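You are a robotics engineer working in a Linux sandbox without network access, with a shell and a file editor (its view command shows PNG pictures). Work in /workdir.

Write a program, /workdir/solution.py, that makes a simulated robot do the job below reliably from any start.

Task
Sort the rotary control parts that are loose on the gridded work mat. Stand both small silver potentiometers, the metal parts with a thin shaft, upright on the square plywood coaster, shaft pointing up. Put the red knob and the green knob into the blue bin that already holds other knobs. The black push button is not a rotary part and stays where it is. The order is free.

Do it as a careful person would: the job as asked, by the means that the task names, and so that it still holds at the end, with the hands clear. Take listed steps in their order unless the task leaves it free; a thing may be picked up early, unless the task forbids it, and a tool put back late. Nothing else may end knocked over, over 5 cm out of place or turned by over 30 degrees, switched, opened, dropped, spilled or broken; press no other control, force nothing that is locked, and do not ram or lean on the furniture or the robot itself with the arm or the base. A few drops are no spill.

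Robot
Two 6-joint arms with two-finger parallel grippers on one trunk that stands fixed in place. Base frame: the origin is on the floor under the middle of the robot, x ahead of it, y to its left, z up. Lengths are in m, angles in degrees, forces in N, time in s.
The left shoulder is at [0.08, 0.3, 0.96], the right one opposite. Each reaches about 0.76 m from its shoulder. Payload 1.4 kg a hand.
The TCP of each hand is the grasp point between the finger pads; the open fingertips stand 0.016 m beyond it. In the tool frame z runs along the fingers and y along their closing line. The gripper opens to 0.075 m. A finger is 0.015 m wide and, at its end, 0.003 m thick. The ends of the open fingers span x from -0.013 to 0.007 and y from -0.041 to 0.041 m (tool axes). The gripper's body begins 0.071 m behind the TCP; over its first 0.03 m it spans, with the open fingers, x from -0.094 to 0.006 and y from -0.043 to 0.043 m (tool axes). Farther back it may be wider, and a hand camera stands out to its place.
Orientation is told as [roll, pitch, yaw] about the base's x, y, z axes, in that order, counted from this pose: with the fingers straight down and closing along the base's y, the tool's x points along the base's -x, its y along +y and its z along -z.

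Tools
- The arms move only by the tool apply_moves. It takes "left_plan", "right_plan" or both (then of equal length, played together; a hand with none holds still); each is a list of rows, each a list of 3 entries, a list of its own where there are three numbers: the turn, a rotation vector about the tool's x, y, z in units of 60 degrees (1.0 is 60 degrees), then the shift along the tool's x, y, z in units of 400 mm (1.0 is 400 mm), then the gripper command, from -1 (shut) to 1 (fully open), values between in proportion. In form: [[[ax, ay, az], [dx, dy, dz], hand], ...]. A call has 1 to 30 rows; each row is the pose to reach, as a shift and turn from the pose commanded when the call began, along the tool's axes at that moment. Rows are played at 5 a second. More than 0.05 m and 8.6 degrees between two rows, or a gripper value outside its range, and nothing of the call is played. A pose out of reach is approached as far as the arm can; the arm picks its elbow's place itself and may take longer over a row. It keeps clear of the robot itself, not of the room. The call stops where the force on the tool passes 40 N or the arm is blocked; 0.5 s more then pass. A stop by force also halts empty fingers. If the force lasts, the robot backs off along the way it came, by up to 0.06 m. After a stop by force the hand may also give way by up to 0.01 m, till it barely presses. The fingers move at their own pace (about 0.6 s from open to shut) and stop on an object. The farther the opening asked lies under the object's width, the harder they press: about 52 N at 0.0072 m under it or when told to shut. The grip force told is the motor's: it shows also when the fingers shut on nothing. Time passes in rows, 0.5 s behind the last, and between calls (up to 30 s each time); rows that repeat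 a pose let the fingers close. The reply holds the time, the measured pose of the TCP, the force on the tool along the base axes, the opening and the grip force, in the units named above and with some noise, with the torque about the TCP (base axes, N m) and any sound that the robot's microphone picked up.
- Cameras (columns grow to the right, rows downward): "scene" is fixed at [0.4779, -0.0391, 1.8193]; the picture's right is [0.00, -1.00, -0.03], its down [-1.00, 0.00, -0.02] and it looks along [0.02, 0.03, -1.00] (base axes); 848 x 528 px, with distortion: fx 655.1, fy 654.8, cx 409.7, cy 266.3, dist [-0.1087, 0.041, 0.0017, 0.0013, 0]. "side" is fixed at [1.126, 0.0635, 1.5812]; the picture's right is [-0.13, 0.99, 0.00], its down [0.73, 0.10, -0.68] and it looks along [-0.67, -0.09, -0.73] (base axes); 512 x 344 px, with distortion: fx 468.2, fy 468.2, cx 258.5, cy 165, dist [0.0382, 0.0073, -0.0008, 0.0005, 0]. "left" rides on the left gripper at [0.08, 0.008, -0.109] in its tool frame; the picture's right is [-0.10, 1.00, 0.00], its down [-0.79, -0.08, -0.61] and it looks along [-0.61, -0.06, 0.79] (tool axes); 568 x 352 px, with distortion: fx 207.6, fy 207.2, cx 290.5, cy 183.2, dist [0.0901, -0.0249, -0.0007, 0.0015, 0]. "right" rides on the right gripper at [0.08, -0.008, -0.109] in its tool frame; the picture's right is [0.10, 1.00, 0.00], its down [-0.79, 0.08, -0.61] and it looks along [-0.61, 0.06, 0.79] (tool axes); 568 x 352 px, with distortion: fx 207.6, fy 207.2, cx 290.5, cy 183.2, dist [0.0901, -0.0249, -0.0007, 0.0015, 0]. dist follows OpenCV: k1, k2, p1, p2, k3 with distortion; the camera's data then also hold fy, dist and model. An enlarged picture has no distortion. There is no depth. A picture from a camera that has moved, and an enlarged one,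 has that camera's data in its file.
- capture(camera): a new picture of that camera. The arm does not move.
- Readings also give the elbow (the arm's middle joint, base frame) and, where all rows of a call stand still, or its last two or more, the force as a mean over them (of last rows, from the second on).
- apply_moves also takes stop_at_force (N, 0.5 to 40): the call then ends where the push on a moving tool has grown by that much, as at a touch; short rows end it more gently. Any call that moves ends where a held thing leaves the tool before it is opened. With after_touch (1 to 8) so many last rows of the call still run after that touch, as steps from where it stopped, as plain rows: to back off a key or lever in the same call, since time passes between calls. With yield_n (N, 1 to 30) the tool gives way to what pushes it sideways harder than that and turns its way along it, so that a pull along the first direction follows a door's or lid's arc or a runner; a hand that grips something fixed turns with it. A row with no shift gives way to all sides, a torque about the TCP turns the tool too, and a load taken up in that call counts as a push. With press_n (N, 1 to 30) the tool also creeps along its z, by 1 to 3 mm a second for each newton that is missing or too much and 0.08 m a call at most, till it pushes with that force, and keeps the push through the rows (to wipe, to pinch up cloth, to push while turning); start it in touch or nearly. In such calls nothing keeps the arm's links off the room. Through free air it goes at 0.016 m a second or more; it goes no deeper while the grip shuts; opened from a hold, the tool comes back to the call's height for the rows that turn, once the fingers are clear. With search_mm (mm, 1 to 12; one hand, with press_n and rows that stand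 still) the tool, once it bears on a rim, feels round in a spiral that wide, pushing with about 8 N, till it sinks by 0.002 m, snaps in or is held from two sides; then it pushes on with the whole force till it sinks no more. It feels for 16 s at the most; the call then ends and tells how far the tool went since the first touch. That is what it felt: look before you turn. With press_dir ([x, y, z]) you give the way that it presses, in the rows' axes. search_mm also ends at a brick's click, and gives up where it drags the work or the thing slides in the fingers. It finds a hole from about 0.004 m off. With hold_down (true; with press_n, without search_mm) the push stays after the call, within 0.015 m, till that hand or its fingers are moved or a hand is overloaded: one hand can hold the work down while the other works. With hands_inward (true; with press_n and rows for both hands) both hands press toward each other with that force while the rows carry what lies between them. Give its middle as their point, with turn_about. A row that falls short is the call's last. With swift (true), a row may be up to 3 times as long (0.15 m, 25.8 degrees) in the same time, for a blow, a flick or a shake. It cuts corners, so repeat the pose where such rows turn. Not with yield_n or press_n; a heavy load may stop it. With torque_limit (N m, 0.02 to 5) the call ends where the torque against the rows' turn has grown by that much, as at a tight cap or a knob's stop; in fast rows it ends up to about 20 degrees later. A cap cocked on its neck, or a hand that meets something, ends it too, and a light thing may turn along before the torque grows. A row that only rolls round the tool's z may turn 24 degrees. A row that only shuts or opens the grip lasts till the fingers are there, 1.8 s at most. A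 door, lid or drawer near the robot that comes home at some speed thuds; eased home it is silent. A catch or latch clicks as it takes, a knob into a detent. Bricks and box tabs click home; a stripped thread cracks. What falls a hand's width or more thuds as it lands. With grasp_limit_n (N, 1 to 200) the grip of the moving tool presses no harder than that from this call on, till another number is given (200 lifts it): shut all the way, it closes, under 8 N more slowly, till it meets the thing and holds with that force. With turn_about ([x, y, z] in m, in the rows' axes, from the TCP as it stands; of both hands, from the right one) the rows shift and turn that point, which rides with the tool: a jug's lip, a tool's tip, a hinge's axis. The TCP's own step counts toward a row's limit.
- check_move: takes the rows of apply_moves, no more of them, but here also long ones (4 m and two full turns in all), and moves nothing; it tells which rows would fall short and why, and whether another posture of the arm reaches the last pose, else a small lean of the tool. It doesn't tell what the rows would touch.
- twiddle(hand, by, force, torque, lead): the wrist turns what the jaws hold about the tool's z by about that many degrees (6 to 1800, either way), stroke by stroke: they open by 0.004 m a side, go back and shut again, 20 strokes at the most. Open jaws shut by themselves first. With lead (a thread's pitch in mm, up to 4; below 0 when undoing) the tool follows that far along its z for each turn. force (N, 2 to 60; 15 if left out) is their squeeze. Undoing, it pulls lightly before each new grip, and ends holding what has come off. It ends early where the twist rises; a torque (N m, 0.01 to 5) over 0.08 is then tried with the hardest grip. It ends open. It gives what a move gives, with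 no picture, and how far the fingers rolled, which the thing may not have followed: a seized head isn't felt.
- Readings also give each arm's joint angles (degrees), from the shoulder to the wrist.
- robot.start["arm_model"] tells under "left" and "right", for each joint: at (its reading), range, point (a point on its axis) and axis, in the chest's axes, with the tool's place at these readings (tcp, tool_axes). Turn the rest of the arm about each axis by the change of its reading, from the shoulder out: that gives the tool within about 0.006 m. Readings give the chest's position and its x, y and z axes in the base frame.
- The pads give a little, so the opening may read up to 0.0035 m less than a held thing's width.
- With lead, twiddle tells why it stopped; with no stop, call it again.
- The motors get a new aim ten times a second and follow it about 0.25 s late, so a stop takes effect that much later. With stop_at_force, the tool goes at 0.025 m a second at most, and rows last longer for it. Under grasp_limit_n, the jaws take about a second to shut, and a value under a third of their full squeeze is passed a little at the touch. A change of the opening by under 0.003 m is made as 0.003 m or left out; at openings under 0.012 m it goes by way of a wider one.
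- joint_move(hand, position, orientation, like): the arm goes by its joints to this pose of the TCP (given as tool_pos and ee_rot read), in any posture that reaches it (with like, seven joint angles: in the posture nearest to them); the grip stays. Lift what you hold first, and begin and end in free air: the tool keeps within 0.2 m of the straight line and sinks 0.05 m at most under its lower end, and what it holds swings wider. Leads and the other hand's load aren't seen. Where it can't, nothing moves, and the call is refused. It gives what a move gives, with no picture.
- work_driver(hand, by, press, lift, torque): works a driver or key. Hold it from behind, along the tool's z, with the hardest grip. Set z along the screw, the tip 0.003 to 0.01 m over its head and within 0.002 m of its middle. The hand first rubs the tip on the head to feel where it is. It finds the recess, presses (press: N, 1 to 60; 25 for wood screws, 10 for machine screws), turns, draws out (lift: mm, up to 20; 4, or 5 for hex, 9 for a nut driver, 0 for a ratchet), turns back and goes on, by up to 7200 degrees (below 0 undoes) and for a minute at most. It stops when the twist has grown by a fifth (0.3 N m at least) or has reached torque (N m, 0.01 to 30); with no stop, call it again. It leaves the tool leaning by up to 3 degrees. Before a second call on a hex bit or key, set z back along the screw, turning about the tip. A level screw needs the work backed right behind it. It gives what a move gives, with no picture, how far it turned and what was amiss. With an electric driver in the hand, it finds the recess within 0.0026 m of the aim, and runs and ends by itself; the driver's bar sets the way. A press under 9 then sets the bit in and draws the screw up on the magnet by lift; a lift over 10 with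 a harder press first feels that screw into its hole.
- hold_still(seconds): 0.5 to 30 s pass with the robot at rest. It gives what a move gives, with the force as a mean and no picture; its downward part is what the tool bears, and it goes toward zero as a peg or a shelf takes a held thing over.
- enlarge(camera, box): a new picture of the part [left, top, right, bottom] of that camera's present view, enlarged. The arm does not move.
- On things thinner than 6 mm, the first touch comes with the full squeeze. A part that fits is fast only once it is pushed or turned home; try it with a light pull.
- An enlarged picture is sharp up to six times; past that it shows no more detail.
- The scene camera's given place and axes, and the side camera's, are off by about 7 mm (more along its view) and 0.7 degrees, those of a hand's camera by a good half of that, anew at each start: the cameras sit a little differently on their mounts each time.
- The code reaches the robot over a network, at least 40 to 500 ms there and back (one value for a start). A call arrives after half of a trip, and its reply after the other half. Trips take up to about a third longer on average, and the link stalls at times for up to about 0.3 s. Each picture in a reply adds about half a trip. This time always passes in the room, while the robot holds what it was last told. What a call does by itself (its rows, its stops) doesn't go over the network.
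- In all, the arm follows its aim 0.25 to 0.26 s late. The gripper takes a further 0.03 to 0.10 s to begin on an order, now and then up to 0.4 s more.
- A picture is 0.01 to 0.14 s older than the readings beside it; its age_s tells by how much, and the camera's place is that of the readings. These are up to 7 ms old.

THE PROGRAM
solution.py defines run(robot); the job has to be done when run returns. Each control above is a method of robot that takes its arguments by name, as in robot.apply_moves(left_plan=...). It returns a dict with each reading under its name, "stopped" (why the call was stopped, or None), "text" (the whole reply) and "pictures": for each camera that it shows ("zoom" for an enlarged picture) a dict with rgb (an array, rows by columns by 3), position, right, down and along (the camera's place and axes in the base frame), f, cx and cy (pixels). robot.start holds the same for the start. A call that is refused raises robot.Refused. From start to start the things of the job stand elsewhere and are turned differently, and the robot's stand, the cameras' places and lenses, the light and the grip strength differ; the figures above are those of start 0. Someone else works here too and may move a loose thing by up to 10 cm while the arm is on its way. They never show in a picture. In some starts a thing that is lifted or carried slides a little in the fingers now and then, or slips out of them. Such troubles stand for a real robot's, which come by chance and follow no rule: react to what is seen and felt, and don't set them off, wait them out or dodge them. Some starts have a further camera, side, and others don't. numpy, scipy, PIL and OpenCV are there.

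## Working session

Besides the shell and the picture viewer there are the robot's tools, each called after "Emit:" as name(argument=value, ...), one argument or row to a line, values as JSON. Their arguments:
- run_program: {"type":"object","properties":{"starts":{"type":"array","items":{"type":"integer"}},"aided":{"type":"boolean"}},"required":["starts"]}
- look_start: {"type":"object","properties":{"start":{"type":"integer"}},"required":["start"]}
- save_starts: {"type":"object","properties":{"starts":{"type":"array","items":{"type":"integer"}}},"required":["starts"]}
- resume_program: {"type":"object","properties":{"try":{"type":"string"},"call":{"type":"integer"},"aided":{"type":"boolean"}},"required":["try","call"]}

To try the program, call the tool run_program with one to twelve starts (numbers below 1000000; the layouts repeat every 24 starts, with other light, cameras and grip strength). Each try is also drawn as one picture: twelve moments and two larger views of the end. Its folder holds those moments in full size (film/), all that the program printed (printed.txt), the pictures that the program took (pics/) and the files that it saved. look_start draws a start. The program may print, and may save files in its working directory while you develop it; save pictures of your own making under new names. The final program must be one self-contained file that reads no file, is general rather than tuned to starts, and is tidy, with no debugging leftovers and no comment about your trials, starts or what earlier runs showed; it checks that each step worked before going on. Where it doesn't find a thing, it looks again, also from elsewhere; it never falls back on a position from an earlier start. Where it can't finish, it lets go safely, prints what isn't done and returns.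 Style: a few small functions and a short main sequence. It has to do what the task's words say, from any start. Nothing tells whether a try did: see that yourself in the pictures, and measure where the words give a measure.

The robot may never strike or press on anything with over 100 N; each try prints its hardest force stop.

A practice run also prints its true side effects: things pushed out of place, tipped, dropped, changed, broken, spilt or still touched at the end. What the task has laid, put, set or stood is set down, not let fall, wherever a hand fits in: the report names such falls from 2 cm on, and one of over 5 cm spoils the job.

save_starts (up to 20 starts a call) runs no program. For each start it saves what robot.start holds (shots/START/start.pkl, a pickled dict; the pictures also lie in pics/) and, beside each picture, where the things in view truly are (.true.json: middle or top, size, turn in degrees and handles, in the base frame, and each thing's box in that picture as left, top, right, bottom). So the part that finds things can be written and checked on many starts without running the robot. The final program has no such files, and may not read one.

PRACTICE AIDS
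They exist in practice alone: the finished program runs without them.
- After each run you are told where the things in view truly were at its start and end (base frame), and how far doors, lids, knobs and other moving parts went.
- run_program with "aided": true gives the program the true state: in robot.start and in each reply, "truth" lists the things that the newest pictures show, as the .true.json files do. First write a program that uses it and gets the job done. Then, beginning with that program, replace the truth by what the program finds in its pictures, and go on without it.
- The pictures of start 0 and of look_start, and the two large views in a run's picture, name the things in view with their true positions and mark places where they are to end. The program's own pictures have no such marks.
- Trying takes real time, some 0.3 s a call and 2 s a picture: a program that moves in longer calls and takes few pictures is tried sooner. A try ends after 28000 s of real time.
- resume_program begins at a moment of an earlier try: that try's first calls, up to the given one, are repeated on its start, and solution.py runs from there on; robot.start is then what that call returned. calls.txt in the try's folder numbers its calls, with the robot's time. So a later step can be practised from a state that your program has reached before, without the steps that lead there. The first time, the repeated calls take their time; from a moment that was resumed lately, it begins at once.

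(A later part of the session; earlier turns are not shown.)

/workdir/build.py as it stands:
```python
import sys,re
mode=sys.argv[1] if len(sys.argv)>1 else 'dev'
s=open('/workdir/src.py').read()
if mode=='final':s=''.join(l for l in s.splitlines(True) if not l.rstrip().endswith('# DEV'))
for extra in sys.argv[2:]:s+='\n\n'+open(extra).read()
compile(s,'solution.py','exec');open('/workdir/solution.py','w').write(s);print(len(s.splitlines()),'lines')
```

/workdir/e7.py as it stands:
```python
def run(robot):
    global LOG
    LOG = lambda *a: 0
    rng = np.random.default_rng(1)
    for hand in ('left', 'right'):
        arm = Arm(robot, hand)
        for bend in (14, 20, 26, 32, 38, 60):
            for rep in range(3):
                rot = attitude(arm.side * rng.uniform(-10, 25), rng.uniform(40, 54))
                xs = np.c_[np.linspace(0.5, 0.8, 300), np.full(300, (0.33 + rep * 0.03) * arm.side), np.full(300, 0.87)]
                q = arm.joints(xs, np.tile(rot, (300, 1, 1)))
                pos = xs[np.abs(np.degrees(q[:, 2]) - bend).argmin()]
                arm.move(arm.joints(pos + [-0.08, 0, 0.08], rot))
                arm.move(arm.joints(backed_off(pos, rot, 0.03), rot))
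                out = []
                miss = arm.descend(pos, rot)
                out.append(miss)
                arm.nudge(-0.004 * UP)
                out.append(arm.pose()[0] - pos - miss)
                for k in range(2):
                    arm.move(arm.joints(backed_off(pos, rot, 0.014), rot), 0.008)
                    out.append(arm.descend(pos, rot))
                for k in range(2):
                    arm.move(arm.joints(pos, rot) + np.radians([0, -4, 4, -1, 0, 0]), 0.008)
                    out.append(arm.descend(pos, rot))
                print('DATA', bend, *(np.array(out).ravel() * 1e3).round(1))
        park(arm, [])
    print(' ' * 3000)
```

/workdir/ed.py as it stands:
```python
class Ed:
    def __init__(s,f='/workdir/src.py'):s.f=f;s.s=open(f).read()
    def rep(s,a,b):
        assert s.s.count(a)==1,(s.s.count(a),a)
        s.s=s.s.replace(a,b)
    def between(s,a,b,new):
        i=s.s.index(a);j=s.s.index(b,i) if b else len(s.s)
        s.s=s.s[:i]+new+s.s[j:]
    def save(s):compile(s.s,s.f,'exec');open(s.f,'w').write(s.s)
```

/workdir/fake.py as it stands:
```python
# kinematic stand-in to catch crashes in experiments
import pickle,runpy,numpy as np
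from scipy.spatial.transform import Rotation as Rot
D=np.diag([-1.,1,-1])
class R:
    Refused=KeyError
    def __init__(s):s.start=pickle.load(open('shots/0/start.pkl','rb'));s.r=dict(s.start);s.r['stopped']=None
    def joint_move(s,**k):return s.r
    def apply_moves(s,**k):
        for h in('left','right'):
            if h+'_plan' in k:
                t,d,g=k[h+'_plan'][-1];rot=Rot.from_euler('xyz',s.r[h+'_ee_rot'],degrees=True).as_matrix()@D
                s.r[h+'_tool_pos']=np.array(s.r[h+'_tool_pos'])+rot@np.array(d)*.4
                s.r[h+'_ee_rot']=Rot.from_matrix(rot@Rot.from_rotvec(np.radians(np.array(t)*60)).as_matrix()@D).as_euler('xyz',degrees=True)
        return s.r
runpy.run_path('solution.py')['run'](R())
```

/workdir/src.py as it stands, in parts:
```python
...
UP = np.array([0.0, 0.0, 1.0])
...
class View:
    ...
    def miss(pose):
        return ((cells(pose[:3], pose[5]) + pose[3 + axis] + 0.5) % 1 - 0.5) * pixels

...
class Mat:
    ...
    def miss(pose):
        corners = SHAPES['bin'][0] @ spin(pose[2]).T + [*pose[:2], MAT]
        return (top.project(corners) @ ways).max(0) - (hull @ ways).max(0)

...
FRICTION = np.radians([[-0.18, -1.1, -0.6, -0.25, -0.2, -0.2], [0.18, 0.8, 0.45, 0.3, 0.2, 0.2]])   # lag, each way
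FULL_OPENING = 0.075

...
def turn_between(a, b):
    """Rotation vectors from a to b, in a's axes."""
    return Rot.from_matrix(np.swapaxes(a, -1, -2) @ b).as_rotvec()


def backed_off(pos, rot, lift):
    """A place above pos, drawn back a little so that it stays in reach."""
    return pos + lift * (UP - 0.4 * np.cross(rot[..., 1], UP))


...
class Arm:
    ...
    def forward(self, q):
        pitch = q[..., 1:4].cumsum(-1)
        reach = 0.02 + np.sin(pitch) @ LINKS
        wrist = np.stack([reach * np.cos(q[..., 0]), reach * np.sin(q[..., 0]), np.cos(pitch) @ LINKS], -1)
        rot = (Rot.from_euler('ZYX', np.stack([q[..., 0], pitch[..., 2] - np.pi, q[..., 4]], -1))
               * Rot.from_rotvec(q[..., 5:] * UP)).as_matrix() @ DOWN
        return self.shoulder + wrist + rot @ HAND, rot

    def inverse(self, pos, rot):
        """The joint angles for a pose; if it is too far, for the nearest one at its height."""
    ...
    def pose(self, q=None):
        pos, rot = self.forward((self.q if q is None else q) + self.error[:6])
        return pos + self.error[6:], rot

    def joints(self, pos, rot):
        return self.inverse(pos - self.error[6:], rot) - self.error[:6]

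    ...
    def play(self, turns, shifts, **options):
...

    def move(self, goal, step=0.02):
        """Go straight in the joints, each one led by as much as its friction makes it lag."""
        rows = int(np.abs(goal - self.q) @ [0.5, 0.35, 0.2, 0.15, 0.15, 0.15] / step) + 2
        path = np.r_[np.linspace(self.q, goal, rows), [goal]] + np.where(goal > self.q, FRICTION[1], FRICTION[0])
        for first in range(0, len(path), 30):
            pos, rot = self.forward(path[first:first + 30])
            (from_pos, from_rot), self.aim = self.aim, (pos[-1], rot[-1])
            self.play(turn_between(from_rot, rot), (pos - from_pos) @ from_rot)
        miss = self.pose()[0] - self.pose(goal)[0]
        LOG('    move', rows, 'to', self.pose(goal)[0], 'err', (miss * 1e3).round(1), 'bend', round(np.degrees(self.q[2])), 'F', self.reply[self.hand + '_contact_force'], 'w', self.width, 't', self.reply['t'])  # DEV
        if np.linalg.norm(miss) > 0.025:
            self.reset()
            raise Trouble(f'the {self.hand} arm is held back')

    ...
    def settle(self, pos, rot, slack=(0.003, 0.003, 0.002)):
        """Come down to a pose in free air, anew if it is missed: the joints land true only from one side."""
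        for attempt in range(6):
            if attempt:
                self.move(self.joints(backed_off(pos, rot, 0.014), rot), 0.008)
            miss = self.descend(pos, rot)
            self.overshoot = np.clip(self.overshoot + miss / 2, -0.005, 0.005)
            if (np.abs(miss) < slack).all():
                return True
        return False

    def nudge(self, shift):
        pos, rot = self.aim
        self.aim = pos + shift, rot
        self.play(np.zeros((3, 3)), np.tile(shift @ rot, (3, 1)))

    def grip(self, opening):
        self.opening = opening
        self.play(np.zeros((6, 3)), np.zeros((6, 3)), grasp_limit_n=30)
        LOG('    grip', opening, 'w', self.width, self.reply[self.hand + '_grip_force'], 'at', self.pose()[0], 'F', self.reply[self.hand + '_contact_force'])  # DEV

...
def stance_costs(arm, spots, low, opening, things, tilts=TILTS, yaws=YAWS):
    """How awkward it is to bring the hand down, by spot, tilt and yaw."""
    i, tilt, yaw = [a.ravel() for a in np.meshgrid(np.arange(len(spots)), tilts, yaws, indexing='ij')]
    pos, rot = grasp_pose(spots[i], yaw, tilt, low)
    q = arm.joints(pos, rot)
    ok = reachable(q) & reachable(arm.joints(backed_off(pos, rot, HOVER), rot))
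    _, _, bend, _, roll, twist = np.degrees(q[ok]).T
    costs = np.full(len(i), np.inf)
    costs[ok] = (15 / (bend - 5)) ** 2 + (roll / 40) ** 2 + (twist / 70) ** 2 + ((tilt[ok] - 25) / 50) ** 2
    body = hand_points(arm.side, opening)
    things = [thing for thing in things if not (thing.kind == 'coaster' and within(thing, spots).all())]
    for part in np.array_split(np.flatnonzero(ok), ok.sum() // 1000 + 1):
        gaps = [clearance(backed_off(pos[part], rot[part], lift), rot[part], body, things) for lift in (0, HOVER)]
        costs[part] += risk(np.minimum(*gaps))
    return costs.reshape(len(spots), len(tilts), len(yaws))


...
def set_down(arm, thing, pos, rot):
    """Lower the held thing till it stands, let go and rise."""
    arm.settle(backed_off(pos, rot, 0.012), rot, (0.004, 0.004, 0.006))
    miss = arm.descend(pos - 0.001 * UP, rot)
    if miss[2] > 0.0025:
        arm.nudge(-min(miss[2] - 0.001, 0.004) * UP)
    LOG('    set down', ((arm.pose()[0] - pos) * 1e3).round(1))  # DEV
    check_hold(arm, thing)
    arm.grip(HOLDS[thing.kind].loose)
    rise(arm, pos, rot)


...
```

```bash
cd /workdir && cat > p.py <<'E'
from ed import Ed
e=Ed()
e.rep('''    def move(self, goal, step=0.02):''','''    def follow(self, path):
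        for first in range(0, len(path), 30):
            pos, rot = self.forward(path[first:first + 30])
            (from_pos, from_rot), self.aim = self.aim, (pos[-1], rot[-1])
            self.play(turn_between(from_rot, rot), (pos - from_pos) @ from_rot)

    def move(self, goal, step=0.02):''')
e.between("        path = np.r_[np.linspace(self.q, goal, rows)","        miss = self.pose()[0] - self.pose(goal)[0]",
"""        self.follow(np.r_[np.linspace(self.q, goal, rows), [goal]] + np.where(goal > self.q, FRICTION[1], FRICTION[0]))
""")
e.between("    def nudge(self","    def grip(",'''    def sink(self, depth):
        """Go on down after a descent, by the shoulder alone, so that no joint has to reverse."""
        q = self.inverse(*self.aim)
        q[1] += depth / np.linalg.norm((self.aim[0] - self.shoulder)[:2])
        self.follow(np.tile(q, (3, 1)))

''')
e.rep("arm.nudge(-min(miss[2] - 0.001, 0.004) * UP)","arm.sink(min(miss[2], 0.005))")
e.rep("self.move(self.joints(backed_off(pos, rot, 0.014), rot), 0.008)","self.move(self.joints(pos, rot) + RUN_UP, 0.008)")
e.rep("if (np.abs(miss) < slack).all():","if (np.abs(miss) < np.multiply(slack, 1 + attempt / 10)).all():")
e.rep("FULL_OPENING = 0.075","RUN_UP = np.radians([0, -4, 3.5, -1, 0, 0])       # a little way up and back, with every pitch joint taking part\nFULL_OPENING = 0.075")
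e.rep("(15 / (bend - 5)) ** 2","(18 / (bend - 5)) ** 2")
e.save()
E
python p.py; sed -i 's/arm.nudge(-0.004 \* UP)/arm.sink(0.004)/; s/np.radians(\[0, -4, 4, -1, 0, 0\])/RUN_UP/; s/for rep in range(3)/for rep in range(2)/' e7.py; python build.py dev e7.py; python fake.py | head -1 | cut -c1-100; python t7.py 2 9 14 21
```

```text
1074 lines
DATA 14 -0.5 1.7 -5.9 -0.6 -0.0 -3.9 -0.5 1.7 -5.9 -0.5 1.7 -5.9 -0.5 1.7 -5.9 -0.5 1.7 -5.9
2 28 lp 6 t54/56 | lp 4 t54/56 | rk 18 t48/58 dz14 x-1 y-22 | lk> 15 t50/44 | rk 8 t48/58 dz14 x-1 y22 
9 11 lp 1 t38/38 | lp 2 t50/50 | lk 31 t48/58 dz20 x-53 y18 | rk 37 t52/62 dz26 x-53 y-30 
14 13 lp 2 t50/50 | lp 4 t54/56 | rk 12 t48/58 dz14 x-1 y-22 | rk 8 t48/58 dz14 x-1 y22 
21 35 lp 2 t46/46 | lp 2 t50/50 | rk 15 t48/56 dz7 x10 y22 | lk> 20 t46/44 | rk 15 t48/58 dz14 x-1 y-22 
```

Emit:
run_program(
  starts=[144],
  aided=true,
)

```text
start 144: the program crashed; ended at 370 s after 154 calls; force stops 0; side effects: none; picture: runs/022_start144/film.png
truly, at the start (base frame, m): potentiometer middle [0.555, 0.0, 0.824], turned -115.0 degrees; plywood coaster middle [0.62, 0.239, 0.815], turned -132.0 degrees; potentiometer middle [0.602, 0.151, 0.824], turned 122.0 degrees; molded knob middle [0.553, -0.275, 0.819], turned -22.0 degrees; bin for knobs top [0.705, -0.221, 0.816], turned -90.0 degrees; molded knob middle [0.533, -0.174, 0.819], turned -163.0 degrees; molded knob middle [0.634, -0.255, 0.822], turned -94.0 degrees; molded knob middle [0.634, -0.217, 0.822], turned -87.0 degrees; molded knob middle [0.634, -0.18, 0.822], turned -94.0 degrees; molded knob middle [0.67, -0.253, 0.822], turned -91.0 degrees; molded knob middle [0.67, -0.217, 0.822], turned -88.0 degrees; molded knob middle [0.67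, -0.18, 0.822], turned -90.0 degrees; arcade button middle [0.555, -0.041, 0.823], turned -90.0 degrees; bin for knobs middle [0.705, -0.221, 0.858], turned -90.0 degrees; middle cabinet first drawer middle [0.697, 0.4, 0.595], slid to 0.0 (shut 0.0, open 0.383)
truly, at the end (base frame, m): potentiometer middle [0.555, 0.0, 0.824], turned -115.0 degrees; plywood coaster middle [0.62, 0.239, 0.815], turned -131.0 degrees; potentiometer middle [0.602, 0.151, 0.824], turned 122.0 degrees; molded knob middle [0.553, -0.275, 0.819], turned -22.0 degrees; bin for knobs top [0.705, -0.221, 0.816], turned -90.0 degrees; molded knob middle [0.533, -0.174, 0.819], turned -163.0 degrees; bin for knobs middle [0.705, -0.221, 0.858], turned -90.0 degrees; molded knob middle [0.67, -0.253, 0.822], turned -91.0 degrees; molded knob middle [0.634, -0.255, 0.822], turned -94.0 degrees; molded knob middle [0.67, -0.216, 0.822], turned -88.0 degrees; molded knob middle [0.634, -0.217, 0.822], turned -87.0 degrees; molded knob middle [0.67, -0.18, 0.822], turned -90.0 degrees; molded knob middle [0.634, -0.18, 0.822], turned -94.0 degrees; arcade button middle [0.555, -0.041, 0.823], turned -90.0 degrees; gridded work mat middle [0.785, 0.024, 0.811], turned -90.0 degrees; wide cabinet first drawer middle [0.684, -0.21, 0.543], slid to 0.0 (shut 0.0, open 0.317)
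truly, parts that move: middle cabinet first drawer slides from 0 (shut) to 383 (open) mm: 0 at the start, 0 to 0 on the way, 0 at the end; wide cabinet first drawer slides from 0 (shut) to 317 (open) mm: 0 at the start, 0 to 0 on the way, 0 at the end
DATA 14 -0.4 1.9 1.7 0.1 0.2 -4.7 1.3 2.0 1.4 -0.1 2.5 2.5 0.5 1.9 2.4 0.3 1.1 -0.3
DATA 14 -2.3 -0.5 0.1 1.2 0.2 -3.8 -0.5 -0.6 0.8 0.6 0.3 1.7 -0.5 1.0 1.1 0.7 1.5 4.1
DATA 20 1.7 0.8 1.4 -0.2 -0.3 -2.4 1.6 -0.1 0.7 -0.6 -0.7 0.0 0.2 -0.2 0.0 0.4 1.4 0.7
DATA 20 2.0 1.3 6.3 -1.0 1.1 -8.3 2.2 2.2 0.4 2.7 1.5 1.1 -0.1 1.6 1.2 1.0 1.5 0.9
DATA 26 -0.4 1.2 0.4 2.2 0.0 -1.9 2.7 0.6 4.9 1.1 1.0 2.0 -0.0 0.9 0.2 -0.5 1.0 2.1
DATA 26 0.9 1.7 1.9 -0.1 0.3 -3.2 2.4 1.6 1.6 -0.3 1.3 -0.4 -0.4 -1.5 0.0 0.7 0.7 1.5
DATA 32 -1.2 0.5 -1.2 3.2 0.0 -1.8 0.1 1.9 -0.7 -1.0 1.5 0.1 0.7 2.3 0.5 -0.1 -0.1 0.8
DATA 32 2.6 0.1 1.5 0.4 -0.2 -3.5 -1.3 -0.9 -0.0 -0.4 -0.2 -0.2 -1.4 -0.6 1.0 0.2 -1.0 -0.7
DATA 38 1.4 1.6 1.7 0.5 -1.4 -0.7 -0.5 0.3 -0.1 -0.1 0.4 1.1 -0.2 1.4 0.0 -1.2 1.9 -0.3
DATA 38 0.5 0.2 -0.2 2.2 0.3 -1.0 -1.5 -0.2 -0.8 1.4 0.0 -0.2 -0.6 1.0 0.1 -2.3 1.1 -0.1
DATA 60 0.9 0.0 1.0 2.0 0.7 0.2 -2.1 0.2 -2.6 0.5 1.3 -0.8 -0.6 0.9 0.5 0.1 1.2 -0.2
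DATA 60 1.9 2.1 3.4 -0.6 -0.2 -4.8 -1.4 -0.3 -2.1 -1.2 -0.1 -1.6 -0.9 0.2 -0.8 -0.1 -1.4 -1.0
Traceback (most recent call last):
  File "solution.py", line 1062, in run
    miss = arm.descend(pos, rot)
  File "solution.py", line 558, in descend
    self.move(self.joints(pos - self.overshoot, rot), 0.008)
    ~~~~~~~~~^^^^^^^^^^^^^^^^^^^^^^^^^^^^^^^^^^^^^^^^^^^^^^^
  File "solution.py", line 554, in move
    raise Trouble(f'the {self.hand} arm is held back')
<run_path>.Trouble: the right arm is held back
```

```bash
cd /workdir && tail -3 runs/022_start144/calls.txt | cut -c1-300; ls runs/022_start144/film | tail -3; python -c "
import cv2,glob
f=sorted(glob.glob('runs/022_start144/film/*'))[-1];im=cv2.imread(f);print(f,im.shape);cv2.imwrite('viz/z.png',cv2.resize(im,None,fx=700/im.shape[1],fy=700/im.shape[1],interpolation=cv2.INTER_AREA))"
```

```text
152 366.1 s apply_moves
153 369.0 s apply_moves
154 369.9 s joint_move
09_261s.png
10_312s.png
11_370s.png
runs/022_start144/film/11_370s.png (400, 640, 3)
```

View /workdir/viz/z.png

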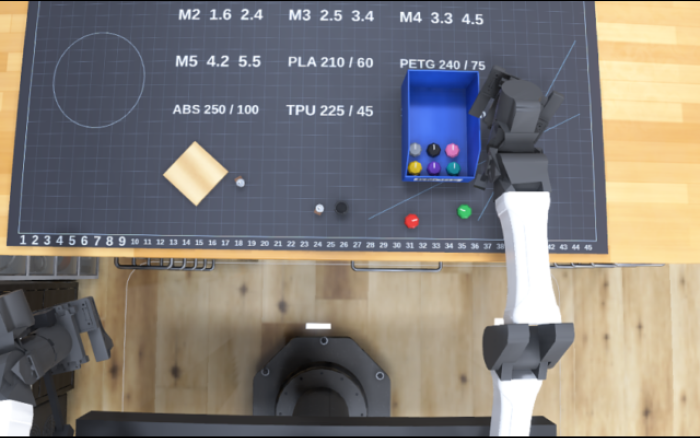

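```bash
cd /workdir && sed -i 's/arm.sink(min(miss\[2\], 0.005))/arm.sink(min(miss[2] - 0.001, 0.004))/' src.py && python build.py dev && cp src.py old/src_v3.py
```

```text
1044 lines
```

Emit:
run_program(
  starts=[240,243,244,245,246,250,251,252,258,260,262,263],
)

```text
start 240: the program ran to its end; ended at 317 s after 129 calls; force stops 0; side effects: none; picture: runs/023_start240/film.png
truly, at the start (base frame, m): potentiometer middle [0.555, 0.0, 0.824], turned -115.0 degrees; plywood coaster middle [0.62, 0.239, 0.815], turned -132.0 degrees; potentiometer middle [0.602, 0.151, 0.824], turned 122.0 degrees; molded knob middle [0.553, -0.275, 0.819], turned -22.0 degrees; bin for knobs top [0.705, -0.221, 0.816], turned -90.0 degrees; molded knob middle [0.533, -0.174, 0.819], turned -163.0 degrees; molded knob middle [0.634, -0.255, 0.822], turned -94.0 degrees; molded knob middle [0.634, -0.217, 0.822], turned -87.0 degrees; molded knob middle [0.634, -0.18, 0.822], turned -94.0 degrees; molded knob middle [0.67, -0.253, 0.822], turned -91.0 degrees; molded knob middle [0.67, -0.217, 0.822], turned -88.0 degrees; molded knob middle [0.67, -0.18, 0.822], turned -90.0 degrees; arcade button middle [0.555, -0.041, 0.823], turned -90.0 degrees; bin for knobs middle [0.705, -0.221, 0.858], turned -90.0 degrees; middle cabinet first drawer middle [0.697, 0.4, 0.595], slid to 0.0 (shut 0.0, open 0.383)
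truly, at the end (base frame, m): potentiometer middle [0.59, 0.236, 0.829], turned -45.0 degrees; plywood coaster middle [0.62, 0.239, 0.815], turned -132.0 degrees; potentiometer middle [0.625, 0.246, 0.829], turned 128.0 degrees; molded knob middle [0.739, -0.225, 0.822], turned -45.0 degrees; bin for knobs top [0.705, -0.221, 0.816], turned -90.0 degrees; molded knob middle [0.703, -0.222, 0.822], turned -173.0 degrees; molded knob middle [0.634, -0.255, 0.822], turned -94.0 degrees; molded knob middle [0.634, -0.217, 0.822], turned -87.0 degrees; molded knob middle [0.634, -0.18, 0.822], turned -94.0 degrees; molded knob middle [0.67, -0.253, 0.822], turned -91.0 degrees; molded knob middle [0.67, -0.217, 0.822], turned -88.0 degrees; molded knob middle [0.67, -0.18, 0.822], turned -90.0 degrees; arcade button middle [0.555, -0.041, 0.823], turned -90.0 degrees
truly, parts that move: middle cabinet first drawer slides from 0 (shut) to 383 (open) mm: 0 at the start, 0 to 0 on the way, 0 at the end; wide cabinet first drawer slides from 0 (shut) to 317 (open) mm: 0 at the start, 0 to 0 on the way, 0 at the end

start 243: the program ran to its end; ended at 314 s after 135 calls; force stops 0; side effects: none; picture: runs/023_start243/film.png
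truly, at the start (base frame, m): potentiometer middle [0.614, -0.066, 0.824], turned 80.0 degrees; plywood coaster middle [0.658, 0.108, 0.815], turned -59.0 degrees; potentiometer middle [0.529, 0.052, 0.824], turned -112.0 degrees; molded knob middle [0.558, -0.169, 0.819], turned -21.0 degrees; bin for knobs top [0.705, -0.241, 0.816], turned -90.0 degrees; molded knob middle [0.663, -0.098, 0.819], turned 16.0 degrees; molded knob middle [0.634, -0.275, 0.822], turned -94.0 degrees; molded knob middle [0.634, -0.237, 0.822], turned -87.0 degrees; molded knob middle [0.634, -0.2, 0.822], turned -94.0 degrees; molded knob middle [0.67, -0.273, 0.822], turned -91.0 degrees; molded knob middle [0.67, -0.237, 0.822], turned -88.0 degrees; arcade button middle [0.555, -0.061, 0.823], turned -90.0 degrees; molded knob middle [0.67, -0.2, 0.822], turned -90.0 degrees; bin for knobs middle [0.705, -0.241, 0.858], turned -90.0 degrees; middle cabinet first drawer middle [0.697, 0.4, 0.595], slid to 0.0 (shut 0.0, open 0.383)
truly, at the end (base frame, m): potentiometer middle [0.671, 0.105, 0.829], turned 92.0 degrees; plywood coaster middle [0.658, 0.108, 0.815], turned -59.0 degrees; potentiometer middle [0.63, 0.115, 0.829], turned -98.0 degrees; molded knob middle [0.702, -0.239, 0.822], turned -33.0 degrees; bin for knobs top [0.705, -0.241, 0.816], turned -90.0 degrees; molded knob middle [0.74, -0.239, 0.822], turned 5.0 degrees; molded knob middle [0.634, -0.275, 0.822], turned -94.0 degrees; molded knob middle [0.634, -0.237, 0.822], turned -87.0 degrees; molded knob middle [0.634, -0.2, 0.822], turned -94.0 degrees; molded knob middle [0.67, -0.273, 0.822], turned -91.0 degrees; molded knob middle [0.67, -0.237, 0.822], turned -88.0 degrees; arcade button middle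 [0.555, -0.061, 0.823], turned -90.0 degrees; molded knob middle [0.67, -0.2, 0.822], turned -90.0 degrees; bin for knobs middle [0.705, -0.241, 0.858], turned -90.0 degrees
truly, parts that move: middle cabinet first drawer slides from 0 (shut) to 383 (open) mm: 0 at the start, 0 to 0 on the way, 0 at the end; wide cabinet first drawer slides from 0 (shut) to 317 (open) mm: 0 at the start, 0 to 0 on the way, 0 at the end

start 244: the program ran to its end; ended at 321 s after 145 calls; force stops 0; side effects: none; picture: runs/023_start244/film.png
truly, at the start (base frame, m): potentiometer middle [0.643, 0.023, 0.824], turned -124.0 degrees; plywood coaster middle [0.704, 0.247, 0.815], turned -127.0 degrees; potentiometer middle [0.668, 0.076, 0.824], turned -68.0 degrees; molded knob middle [0.522, -0.205, 0.819], turned 111.0 degrees; bin for knobs top [0.705, -0.16, 0.816], turned -90.0 degrees; molded knob middle [0.561, -0.04, 0.819], turned -152.0 degrees; molded knob middle [0.634, -0.194, 0.822], turned -94.0 degrees; molded knob middle [0.634, -0.156, 0.822], turned -87.0 degrees; molded knob middle [0.67, -0.192, 0.822], turned -91.0 degrees; molded knob middle [0.634, -0.119, 0.822], turned -94.0 degrees; molded knob middle [0.67, -0.156, 0.822], turned -88.0 degrees; arcade button middle [0.555, 0.02, 0.823], turned -90.0 degrees; molded knob middle [0.67, -0.119, 0.822], turned -90.0 degrees; bin for knobs middle [0.705, -0.16, 0.858], turned -90.0 degrees
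truly, at the end (base frame, m): potentiometer middle [0.673, 0.244, 0.829], turned -114.0 degrees; plywood coaster middle [0.704, 0.247, 0.815], turned -127.0 degrees; potentiometer middle [0.718, 0.249, 0.829], turned -44.0 degrees; molded knob middle [0.7, -0.158, 0.822], turned 99.0 degrees; bin for knobs top [0.705, -0.16, 0.816], turned -90.0 degrees; molded knob middle [0.741, -0.158, 0.822], turned 172.0 degrees; molded knob middle [0.634, -0.194, 0.822], turned -94.0 degrees; molded knob middle [0.634, -0.156, 0.822], turned -87.0 degrees; molded knob middle [0.67, -0.192, 0.822], turned -91.0 degrees; molded knob middle [0.634, -0.119, 0.822], turned -94.0 degrees
truly, parts that move: wide cabinet first drawer slides from 0 (shut) to 317 (open) mm: 0 at the start, 0 to 0 on the way, 0 at the end

start 245: the program ran to its end; ended at 605 s after 293 calls; force stops 0; side effects: none; picture: runs/023_start245/film.png
truly, at the start (base frame, m): potentiometer middle [0.515, 0.306, 0.824], turned -144.0 degrees; plywood coaster middle [0.701, 0.267, 0.815], turned 143.0 degrees; potentiometer middle [0.56, 0.402, 0.824], turned -145.0 degrees; molded knob middle [0.555, 0.022, 0.819], turned -38.0 degrees; bin for knobs top [0.705, 0.043, 0.816], turned -90.0 degrees; molded knob middle [0.683, 0.138, 0.819], turned -104.0 degrees; molded knob middle [0.634, 0.009, 0.822], turned -94.0 degrees; molded knob middle [0.67, 0.011, 0.822], turned -91.0 degrees; molded knob middle [0.634, 0.047, 0.822], turned -87.0 degrees; molded knob middle [0.67, 0.047, 0.822], turned -88.0 degrees
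truly, at the end (base frame, m): potentiometer middle [0.713, 0.266, 0.829], turned -147.0 degrees; plywood coaster middle [0.701, 0.267, 0.815], turned 143.0 degrees; potentiometer middle [0.673, 0.263, 0.829], turned -164.0 degrees; molded knob middle [0.573, 0.105, 0.819], turned -35.0 degrees; bin for knobs top [0.705, 0.043, 0.816], turned -90.0 degrees; molded knob middle [0.683, 0.138, 0.819], turned -104.0 degrees; arcade button middle [0.555, 0.223, 0.823], turned -90.0 degrees
truly, parts that move: wide cabinet first drawer slides from 0 (shut) to 317 (open) mm: 0 at the start, 0 to 0 on the way, 0 at the end; middle cabinet first drawer slides from 0 (shut) to 383 (open) mm: 0 at the start, 0 to 0 on the way, 0 at the end; middle cabinet second drawer slides from 0 (shut) to 383 (open) mm: 0 at the start, 0 to 0 on the way, 0 at the end

start 246: the program ran to its end; ended at 307 s after 121 calls; force stops 0; side effects: none; picture: runs/023_start246/film.png
truly, at the start (base frame, m): potentiometer middle [0.604, 0.074, 0.824], turned 174.0 degrees; plywood coaster middle [0.515, 0.205, 0.815], turned 150.0 degrees; potentiometer middle [0.536, 0.339, 0.824], turned -74.0 degrees; molded knob middle [0.551, -0.109, 0.819], turned -25.0 degrees; bin for knobs top [0.685, -0.13, 0.816], turned -90.0 degrees; molded knob middle [0.507, -0.005, 0.819], turned -147.0 degrees; molded knob middle [0.614, -0.164, 0.822], turned -94.0 degrees; molded knob middle [0.614, -0.126, 0.822], turned -87.0 degrees; molded knob middle [0.65, -0.162, 0.822], turned -91.0 degrees; arcade button middle [0.535, 0.05, 0.823], turned -90.0 degrees; molded knob middle [0.614, -0.089, 0.822], turned -94.0 degrees; molded knob middle [0.65, -0.126, 0.822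], turned -88.0 degrees; molded knob middle [0.65, -0.089, 0.822], turned -90.0 degrees; bin for knobs middle [0.685, -0.13, 0.858], turned -90.0 degrees; gridded work mat middle [0.765, 0.115, 0.811], turned -90.0 degrees
truly, at the end (base frame, m): potentiometer middle [0.518, 0.176, 0.829], turned -146.0 degrees; plywood coaster middle [0.515, 0.205, 0.815], turned 150.0 degrees; potentiometer middle [0.514, 0.215, 0.829], turned -83.0 degrees; molded knob middle [0.685, -0.128, 0.822], turned -34.0 degrees; bin for knobs top [0.685, -0.13, 0.816], turned -90.0 degrees; molded knob middle [0.72, -0.127, 0.822], turned -178.0 degrees; molded knob middle [0.614, -0.164, 0.822], turned -94.0 degrees; arcade button middle [0.535, 0.05, 0.823], turned -90.0 degrees; molded knob middle [0.614, -0.126, 0.822], turned -87.0 degrees; molded knob middle [0.65, -0.162, 0.822], turned -91.0 degrees; molded knob middle [0.614, -0.089, 0.822], turned -94.0 degrees
truly, parts that move: wide cabinet first drawer slides from 0 (shut) to 317 (open) mm: 0 at the start, 0 to 0 on the way, 0 at the end; middle cabinet first drawer slides from 0 (shut) to 383 (open) mm: 0 at the start, 0 to 0 on the way, 0 at the end

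start 250: the program ran to its end; ended at 438 s after 162 calls; force stops 0; side effects: none; picture: runs/023_start250/film.png
truly, at the start (base frame, m): potentiometer middle [0.572, 0.167, 0.824], turned -170.0 degrees; plywood coaster middle [0.724, 0.352, 0.815], turned 113.0 degrees; potentiometer middle [0.521, 0.381, 0.824], turned -122.0 degrees; molded knob middle [0.559, -0.071, 0.819], turned 150.0 degrees; bin for knobs top [0.705, -0.053, 0.816], turned -90.0 degrees; molded knob middle [0.692, 0.052, 0.819], turned -10.0 degrees; arcade button middle [0.555, 0.127, 0.823], turned -90.0 degrees; molded knob middle [0.634, -0.087, 0.822], turned -94.0 degrees; molded knob middle [0.634, -0.049, 0.822], turned -87.0 degrees; molded knob middle [0.67, -0.085, 0.822], turned -91.0 degrees; molded knob middle [0.67, -0.049, 0.822], turned -88.0 degrees; molded knob middle [0.634, -0.012, 0.822], turned -94.0 degrees; molded knob middle [0.67, -0.012, 0.822], turned -90.0 degrees; bin for knobs middle [0.705, -0.053, 0.858], turned -90.0 degrees; gridded work mat middle [0.785, 0.192, 0.811], turned -90.0 degrees; middle cabinet first drawer middle [0.697, 0.4, 0.595], slid to 0.0 (shut 0.0, open 0.383)
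truly, at the end (base frame, m): potentiometer middle [0.731, 0.355, 0.829], turned -159.0 degrees; plywood coaster middle [0.724, 0.352, 0.815], turned 113.0 degrees; potentiometer middle [0.696, 0.36, 0.829], turned -127.0 degrees; molded knob middle [0.715, -0.033, 0.822], turned 148.0 degrees; bin for knobs top [0.705, -0.053, 0.816], turned -90.0 degrees; molded knob middle [0.702, -0.076, 0.822], turned -43.0 degrees; arcade button middle [0.555, 0.127, 0.823], turned -90.0 degrees
truly, parts that move: middle cabinet first drawer slides from 0 (shut) to 383 (open) mm: 0 at the start, 0 to 0 on the way, 0 at the end; wide cabinet first drawer slides from 0 (shut) to 317 (open) mm: 0 at the start, 0 to 0 on the way, 0 at the end

start 251: the program crashed; ended at 318 s after 122 calls; force stops 0; side effects: none; picture: runs/023_start251/film.png
truly, at the start (base frame, m): potentiometer middle [0.59, -0.051, 0.824], turned -41.0 degrees; plywood coaster middle [0.705, 0.043, 0.815], turned -79.0 degrees; potentiometer middle [0.527, 0.029, 0.824], turned -33.0 degrees; molded knob middle [0.545, -0.344, 0.819], turned 111.0 degrees; bin for knobs top [0.705, -0.253, 0.816], turned -90.0 degrees; molded knob middle [0.561, -0.146, 0.819], turned 126.0 degrees; molded knob middle [0.634, -0.287, 0.822], turned -94.0 degrees; molded knob middle [0.634, -0.249, 0.822], turned -87.0 degrees; molded knob middle [0.634, -0.212, 0.822], turned -94.0 degrees; molded knob middle [0.67, -0.285, 0.822], turned -91.0 degrees; arcade button middle [0.555, -0.073, 0.823], turned -90.0 degrees; molded knob middle [0.67, -0.249, 0.822], turned -88.0 degrees; molded knob middle [0.67, -0.212, 0.822], turned -90.0 degrees; bin for knobs middle [0.705, -0.253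, 0.858], turned -90.0 degrees; middle cabinet first drawer middle [0.697, 0.45, 0.595], slid to 0.0 (shut 0.0, open 0.383)
truly, at the end (base frame, m): potentiometer middle [0.59, -0.051, 0.824], turned -41.0 degrees; plywood coaster middle [0.705, 0.043, 0.815], turned -79.0 degrees; potentiometer middle [0.527, 0.029, 0.824], turned -33.0 degrees; molded knob middle [0.545, -0.344, 0.819], turned 111.0 degrees; bin for knobs top [0.705, -0.253, 0.816], turned -90.0 degrees; molded knob middle [0.561, -0.146, 0.819], turned 126.0 degrees; molded knob middle [0.634, -0.287, 0.822], turned -94.0 degrees; molded knob middle [0.634, -0.249, 0.822], turned -87.0 degrees; molded knob middle [0.634, -0.212, 0.822], turned -94.0 degrees; molded knob middle [0.67, -0.285, 0.822], turned -91.0 degrees; molded knob middle [0.67, -0.249, 0.822], turned -88.0 degrees; arcade button middle [0.555, -0.073, 0.823], turned -90.0 degrees; molded knob middle [0.67, -0.212, 0.822], turned -90.0 degrees
truly, parts that move: middle cabinet first drawer slides from 0 (shut) to 383 (open) mm: 0 at the start, 0 to 0 on the way, 0 at the end; wide cabinet first drawer slides from 0 (shut) to 317 (open) mm: 0 at the start, 0 to 0 on the way, 0 at the end
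9 0.813 ] 10 0.88 0.57
   red [0.9223 0.598  0.813 ] 0.0 0.09
   green [0.9223 0.598  0.813 ] 0.0 0.09
   pots []
   button [ 0.826 -0.024  0.813] [0.41, 0.15]
    route cost 0.3941 via [0.5849 0.3128 0.9423] [0.3  0.38 0.94]
    move 18 to [0.5849 0.3128 0.9423] err [-0.7  0.8  0.8] bend 48 F [7.9, 0.6, 0.7] w 0.0751 t 274.3
    move 34 to [0.3  0.38 0.94] err [-2.2 -1.3  2. ] bend 103 F [2.1, 0.4, 0.3] w 0.0751 t 282.9
SEARCH for ['button']
    route cost 0.4048 via [ 0.2985 -0.3806  0.943 ] [ 0.5925 -0.3151  0.945 ]
    move 35 to [ 0.5925 -0.3151  0.945 ] err [ 1.1 -0.8  0.4] bend 48 F [-6.8, -0.6, -2.9] w 0.0751 t 292.9
    move 18 to [ 0.6425 -0.3172  0.945 ] err [ 0.6 -0.8  1.4] bend 7 F [-2.6, 0.2, 0.9] w 0.0751 t 297.4
    grid [229 328] 1.0 turn [ 0.28 -0.34 -0.45] h 0.1876
    cell [0. 0. 0.] 3 [0.5  0.44 0.35]
    locate: camera [-0.8  1.1 -1.6] tcp [-0.4  0.5 -0.8] dq [ 0.3  0.5  0.1 -0.  -0.6 -0.6] [9.  3.2 2.3]
   bin [ 0.7174 -0.2486  0.813 ] 0.4 2.9 0.43
   coaster [0.7565 0.0282 0.813 ] 0 0.36 0.22
   red [0.9208 0.566  0.813 ] 0.0 0.0
   green [0.9208 0.566  0.813 ] 0.0 0.0
   pots []
   button [ 0.7366 -0.0384  0.813 ] [0.36, 0.22]
    route cost 0.4025 via [ 0.5927 -0.3154  0.9455] [ 0.3  -0.38  0.94]
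    move 18 to [ 0.5927 -0.3154  0.9455] err [-1.9 -0.3  0.7] bend 49 F [11.6, -0.5, 2.1] w 0.0751 t 307.8
    move 34 to [ 0.3  -0.38  0.94] err [-0.7 -0.4  1.6] bend 104 F [3.7, 0.6, 0.7] w 0.0751 t 316.5
Traceback (most recent call last):
  File "solution.py", line 1033, in run
    job = arms and next_job(things, arms, mat)
                   ~~~~~~~~^^^^^^^^^^^^^^^^^^^
  File "solution.py", line 1018, in next_job
    jobs = [job for thing in ready for job in jobs_for(thing, things, arms, mat) if np.isfinite(job.cost)]
                                              ~~~~~~~~^^^^^^^^^^^^^^^^^^^^^^^^^^
  File "solution.py", line 812, in jobs_for
    return [righting_job(arm, thing, others, free_spots(mat, others, 0.33)) for arm in arms]
            ~~~~~~~~~~~~^^^^^^^^^^^^^^^^^^^^^^^^^^^^^^^^^^^^^^^^^^^^^^^^^^^
  File "solution.py", line 795, in righting_job
    places = stance_costs(arm, spots, hold.low, hold.loose, things, tilts, yaws).reshape(len(spots), -1)
ValueError: cannot reshape array of size 0 into shape (0,newaxis)

start 252: the program ran to its end; ended at 302 s after 132 calls; force stops 0; side effects: none; picture: runs/023_start252/film.png
truly, at the start (base frame, m): potentiometer middle [0.631, 0.199, 0.824], turned -54.0 degrees; plywood coaster middle [0.733, 0.272, 0.815], turned -88.0 degrees; potentiometer middle [0.66, 0.064, 0.824], turned -173.0 degrees; molded knob middle [0.559, -0.264, 0.819], turned -38.0 degrees; bin for knobs top [0.705, -0.185, 0.816], turned -90.0 degrees; molded knob middle [0.604, 0.039, 0.819], turned -26.0 degrees; molded knob middle [0.634, -0.219, 0.822], turned -94.0 degrees; molded knob middle [0.634, -0.181, 0.822], turned -87.0 degrees; molded knob middle [0.634, -0.144, 0.822], turned -94.0 degrees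; molded knob middle [0.67, -0.217, 0.822], turned -91.0 degrees; molded knob middle [0.67, -0.181, 0.822], turned -88.0 degrees; molded knob middle [0.67, -0.144, 0.822], turned -90.0 degrees; bin for knobs middle [0.705, -0.185, 0.858], turned -90.0 degrees; arcade button middle [0.555, -0.005, 0.823], turned -90.0 degrees; middle cabinet first drawer middle [0.697, 0.35, 0.595], slid to 0.0 (shut 0.0, open 0.383); wide cabinet first drawer middle [0.684, -0.26, 0.543], slid to 0.0 (shut 0.0, open 0.317)
truly, at the end (base frame, m): potentiometer middle [0.713, 0.291, 0.829], turned -49.0 degrees; plywood coaster middle [0.733, 0.272, 0.815], turned -88.0 degrees; potentiometer middle [0.714, 0.253, 0.829], turned -155.0 degrees; molded knob middle [0.699, -0.186, 0.822], turned -44.0 degrees; bin for knobs top [0.705, -0.185, 0.816], turned -90.0 degrees; molded knob middle [0.737, -0.184, 0.822], turned -54.0 degrees; molded knob middle [0.634, -0.219, 0.822], turned -94.0 degrees; molded knob middle [0.634, -0.181, 0.822], turned -87.0 degrees; molded knob middle [0.67, -0.217, 0.822], turned -91.0 degrees; molded knob middle [0.634, -0.144, 0.822], turned -94.0 degrees; molded knob middle [0.67, -0.181, 0.822], turned -88.0 degrees
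truly, parts that move: middle cabinet first drawer slides from 0 (shut) to 383 (open) mm: 0 at the start, 0 to 0 on the way, 0 at the end; wide cabinet first drawer slides from 0 (shut) to 317 (open) mm: 0 at the start, 0 to 0 on the way, 0 at the end

start 258: the program ran to its end; ended at 320 s after 148 calls; force stops 0; side effects: none; picture: runs/023_start258/film.png
truly, at the start (base frame, m): potentiometer middle [0.567, 0.04, 0.824], turned -146.0 degrees; plywood coaster middle [0.681, 0.242, 0.815], turned 148.0 degrees; potentiometer middle [0.543, 0.234, 0.824], turned 174.0 degrees; molded knob middle [0.538, -0.191, 0.819], turned 1.0 degrees; bin for knobs top [0.705, -0.234, 0.816], turned -90.0 degrees; molded knob middle [0.693, -0.083, 0.819], turned 164.0 degrees; molded knob middle [0.634, -0.268, 0.822], turned -94.0 degrees; molded knob middle [0.634, -0.23, 0.822], turned -87.0 degrees; molded knob middle [0.634, -0.193, 0.822], turned -94.0 degrees; molded knob middle [0.67, -0.266, 0.822], turned -91.0 degrees; molded knob middle [0.67, -0.23, 0.822], turned -88.0 degrees; arcade button middle [0.555, -0.054, 0.823], turned -90.0 degrees; molded knob middle [0.67, -0.193, 0.822], turned -90.0 degrees; bin for knobs middle [0.705, -0.234, 0.858], turned -90.0 degrees; middle cabinet first drawer middle [0.697, 0.2, 0.595], slid to 0.0 (shut 0.0, open 0.383)
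truly, at the end (base frame, m): potentiometer middle [0.694, 0.245, 0.829], turned -116.0 degrees; plywood coaster middle [0.681, 0.242, 0.815], turned 148.0 degrees; potentiometer middle [0.653, 0.235, 0.829], turned 174.0 degrees; molded knob middle [0.701, -0.234, 0.822], turned -11.0 degrees; bin for knobs top [0.705, -0.234, 0.816], turned -90.0 degrees; molded knob middle [0.738, -0.236, 0.822], turned 147.0 degrees; molded knob middle [0.634, -0.268, 0.822], turned -94.0 degrees; molded knob middle [0.634, -0.23, 0.822], turned -87.0 degrees; molded knob middle [0.634, -0.193, 0.822], turned -94.0 degrees; molded knob middle [0.67, -0.266, 0.822], turned -91.0 degrees; molded knob middle [0.67, -0.23, 0.822], turned -88.0 degrees; molded knob middle [0.67, -0.193, 0.822], turned -90.0 degrees; arcade button middle [0.555, -0.054, 0.823], turned -90.0 degrees; bin for knobs middle [0.705, -0.234, 0.858], turned -90.0 degrees
truly, parts that move: middle cabinet first drawer slides from 0 (shut) to 383 (open) mm: 0 at the start, 0 to 0 on the way, 0 at the end; middle cabinet second drawer slides from 0 (shut) to 383 (open) mm: 0 at the start, 0 to 0 on the way, 0 at the end; wide cabinet first drawer slides from 0 (shut) to 317 (open) mm: 0 at the start, 0 to 0 on the way, 0 at the end

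start 260: the program ran to its end; ended at 313 s after 143 calls; force stops 0; side effects: none; picture: runs/023_start260/film.png
truly, at the start (base frame, m): potentiometer middle [0.523, 0.0, 0.824], turned -26.0 degrees; plywood coaster middle [0.706, 0.166, 0.815], turned 142.0 degrees; potentiometer middle [0.595, 0.12, 0.824], turned 42.0 degrees; molded knob middle [0.547, -0.316, 0.819], turned 34.0 degrees; bin for knobs top [0.705, -0.287, 0.816], turned -90.0 degrees; molded knob middle [0.674, -0.154, 0.819], turned 168.0 degrees; molded knob middle [0.634, -0.283, 0.822], turned -87.0 degrees; molded knob middle [0.634, -0.321, 0.822], turned -94.0 degrees; molded knob middle [0.634, -0.246, 0.822], turned -94.0 degrees; arcade button middle [0.555, -0.107, 0.823], turned -90.0 degrees; molded knob middle [0.67, -0.283, 0.822], turned -88.0 degrees; molded knob middle [0.67, -0.319, 0.822], turned -91.0 degrees; molded knob middle [0.67, -0.246, 0.822], turned -90.0 degrees; bin for knobs middle [0.705, -0.287, 0.858], turned -90.0 degrees; middle cabinet first drawer middle [0.697, 0.4, 0.595], slid to 0.0 (shut 0.0, open 0.383)
truly, at the end (base frame, m): potentiometer middle [0.676, 0.164, 0.829], turned 9.0 degrees; plywood coaster middle [0.706, 0.166, 0.815], turned 142.0 degrees; potentiometer middle [0.715, 0.16, 0.829], turned 57.0 degrees; molded knob middle [0.705, -0.287, 0.822], turned 34.0 degrees; bin for knobs top [0.705, -0.287, 0.816], turned -90.0 degrees; molded knob middle [0.741, -0.289, 0.822], turned 167.0 degrees; molded knob middle [0.634, -0.321, 0.822], turned -94.0 degrees; molded knob middle [0.634, -0.283, 0.822], turned -87.0 degrees; molded knob middle [0.634, -0.246, 0.822], turned -94.0 degrees; arcade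 button middle [0.555, -0.107, 0.823], turned -90.0 degrees; molded knob middle [0.67, -0.319, 0.822], turned -91.0 degrees; molded knob middle [0.67, -0.283, 0.822], turned -88.0 degrees; molded knob middle [0.67, -0.246, 0.822], turned -90.0 degrees; bin for knobs middle [0.705, -0.287, 0.858], turned -90.0 degrees
truly, parts that move: middle cabinet first drawer slides from 0 (shut) to 383 (open) mm: 0 at the start, 0 to 0 on the way, 0 at the end; wide cabinet first drawer slides from 0 (shut) to 317 (open) mm: 0 at the start, 0 to 0 on the way, 0 at the end; middle cabinet second drawer slides from 0 (shut) to 383 (open) mm: 0 at the start, 0 to 0 on the way, 0 at the end

start 262: the program ran to its end; ended at 401 s after 177 calls; force stops 0; side effects: none; picture: runs/023_start262/film.png
truly, at the start (base frame, m): potentiometer middle [0.702, 0.13, 0.824], turned 6.0 degrees; plywood coaster middle [0.71, 0.244, 0.815], turned -23.0 degrees; potentiometer middle [0.56, 0.17, 0.824], turned 174.0 degrees; molded knob middle [0.613, 0.0, 0.819], turned -49.0 degrees; bin for knobs top [0.681, -0.13, 0.816], turned -90.0 degrees; molded knob middle [0.636, 0.098, 0.819], turned 110.0 degrees; molded knob middle [0.61, -0.164, 0.822], turned -94.0 degrees; molded knob middle [0.61, -0.126, 0.822], turned -87.0 degrees; arcade button middle [0.531, 0.05, 0.823], turned -90.0 degrees; molded knob middle [0.646, -0.162, 0.822], turned -91.0 degrees; molded knob middle [0.61, -0.089, 0.822], turned -94.0 degrees; molded knob middle [0.646, -0.126, 0.822], turned -88.0 degrees; molded knob middle [0.646, -0.089, 0.822], turned -90.0 degrees; bin for knobs middle [0.681, -0.13, 0.858], turned -90.0 degrees; gridded work mat middle [0.761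, 0.115, 0.811], turned -90.0 degrees
truly, at the end (base frame, m): potentiometer middle [0.722, 0.249, 0.829], turned 22.0 degrees; plywood coaster middle [0.71, 0.244, 0.815], turned -23.0 degrees; potentiometer middle [0.681, 0.234, 0.829], turned -179.0 degrees; molded knob middle [0.677, -0.131, 0.822], turned -49.0 degrees; bin for knobs top [0.681, -0.13, 0.816], turned -90.0 degrees; molded knob middle [0.709, -0.127, 0.822], turned 58.0 degrees; molded knob middle [0.61, -0.164, 0.822], turned -94.0 degrees; arcade button middle [0.531, 0.05, 0.823], turned -90.0 degrees; molded knob middle [0.61, -0.126, 0.822], turned -87.0 degrees; molded knob middle [0.646, -0.162, 0.822], turned -91.0 degrees; molded knob middle [0.61, -0.089, 0.822], turned -94.0 degrees; molded knob middle [0.646, -0.126, 0.822], turned -88.0 degrees
truly, parts that move: middle cabinet second drawer slides from 0 (shut) to 383 (open) mm: 0 at the start, 0 to 0 on the way, 0 at the end; wide cabinet first drawer slides from 0 (shut) to 317 (open) mm: 0 at the start, 0 to 0 on the way, 0 at the end; wide cabinet second drawer slides from 0 (shut) to 317 (open) mm: 0 at the start, 0 to 0 on the way, 0 at the end

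start 263: the program ran to its end; ended at 301 s after 145 calls; force stops 0; side effects: none; picture: runs/023_start263/film.png
truly, at the start (base frame, m): potentiometer middle [0.539, -0.032, 0.824], turned -134.0 degrees; plywood coaster middle [0.766, 0.151, 0.815], turned -120.0 degrees; potentiometer middle [0.646, 0.205, 0.824], turned 38.0 degrees; molded knob middle [0.54, -0.332, 0.819], turned 16.0 degrees; bin for knobs top [0.705, -0.256, 0.816], turned -90.0 degrees; molded knob middle [0.627, -0.145, 0.819], turned 61.0 degrees; molded knob middle [0.634, -0.29, 0.822], turned -94.0 degrees; molded knob middle [0.634, -0.252, 0.822], turned -87.0 degrees; molded knob middle [0.634, -0.215, 0.822], turned -94.0 degrees; molded knob middle [0.67, -0.288, 0.822], turned -91.0 degrees; arcade button middle [0.555, -0.076, 0.823], turned -90.0 degrees; molded knob middle [0.67, -0.252, 0.822], turned -88.0 degrees; molded knob middle [0.67, -0.215, 0.822], turned -90.0 degrees; bin for knobs middle [0.705, -0.256, 0.858], turned -90.0 degrees; middle cabinet first drawer middle [0.697, 0.4, 0.595], slid to 0.0 (shut 0.0, open 0.383)
truly, at the end (base frame, m): potentiometer middle [0.749, 0.184, 0.829], turned -121.0 degrees; plywood coaster middle [0.766, 0.151, 0.815], turned -120.0 degrees; potentiometer middle [0.74, 0.14, 0.829], turned 31.0 degrees; molded knob middle [0.704, -0.257, 0.822], turned 22.0 degrees; bin for knobs top [0.705, -0.256, 0.816], turned -90.0 degrees; molded knob middle [0.74, -0.258, 0.822], turned 67.0 degrees; molded knob middle [0.634, -0.29, 0.822], turned -94.0 degrees; molded knob middle [0.634, -0.252, 0.822], turned -87.0 degrees; molded knob middle [0.634, -0.215, 0.822], turned -94.0 degrees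; molded knob middle [0.67, -0.288, 0.822], turned -91.0 degrees; molded knob middle [0.67, -0.252, 0.822], turned -88.0 degrees; arcade button middle [0.555, -0.076, 0.823], turned -90.0 degrees; molded knob middle [0.67, -0.215, 0.822], turned -90.0 degrees; bin for knobs middle [0.705, -0.256, 0.858], turned -90.0 degrees
truly, parts that move: middle cabinet first drawer slides from 0 (shut) to 383 (open) mm: 0 at the start, 0 to 0 on the way, 0 at the end; wide cabinet first drawer slides from 0 (shut) to 317 (open) mm: 0 at the start, 0 to 0 on the way, 0 at the end; middle cabinet second drawer slides from 0 (shut) to 383 (open) mm: 0 at the start, 0 to 0 on the way, 0 at the end
```

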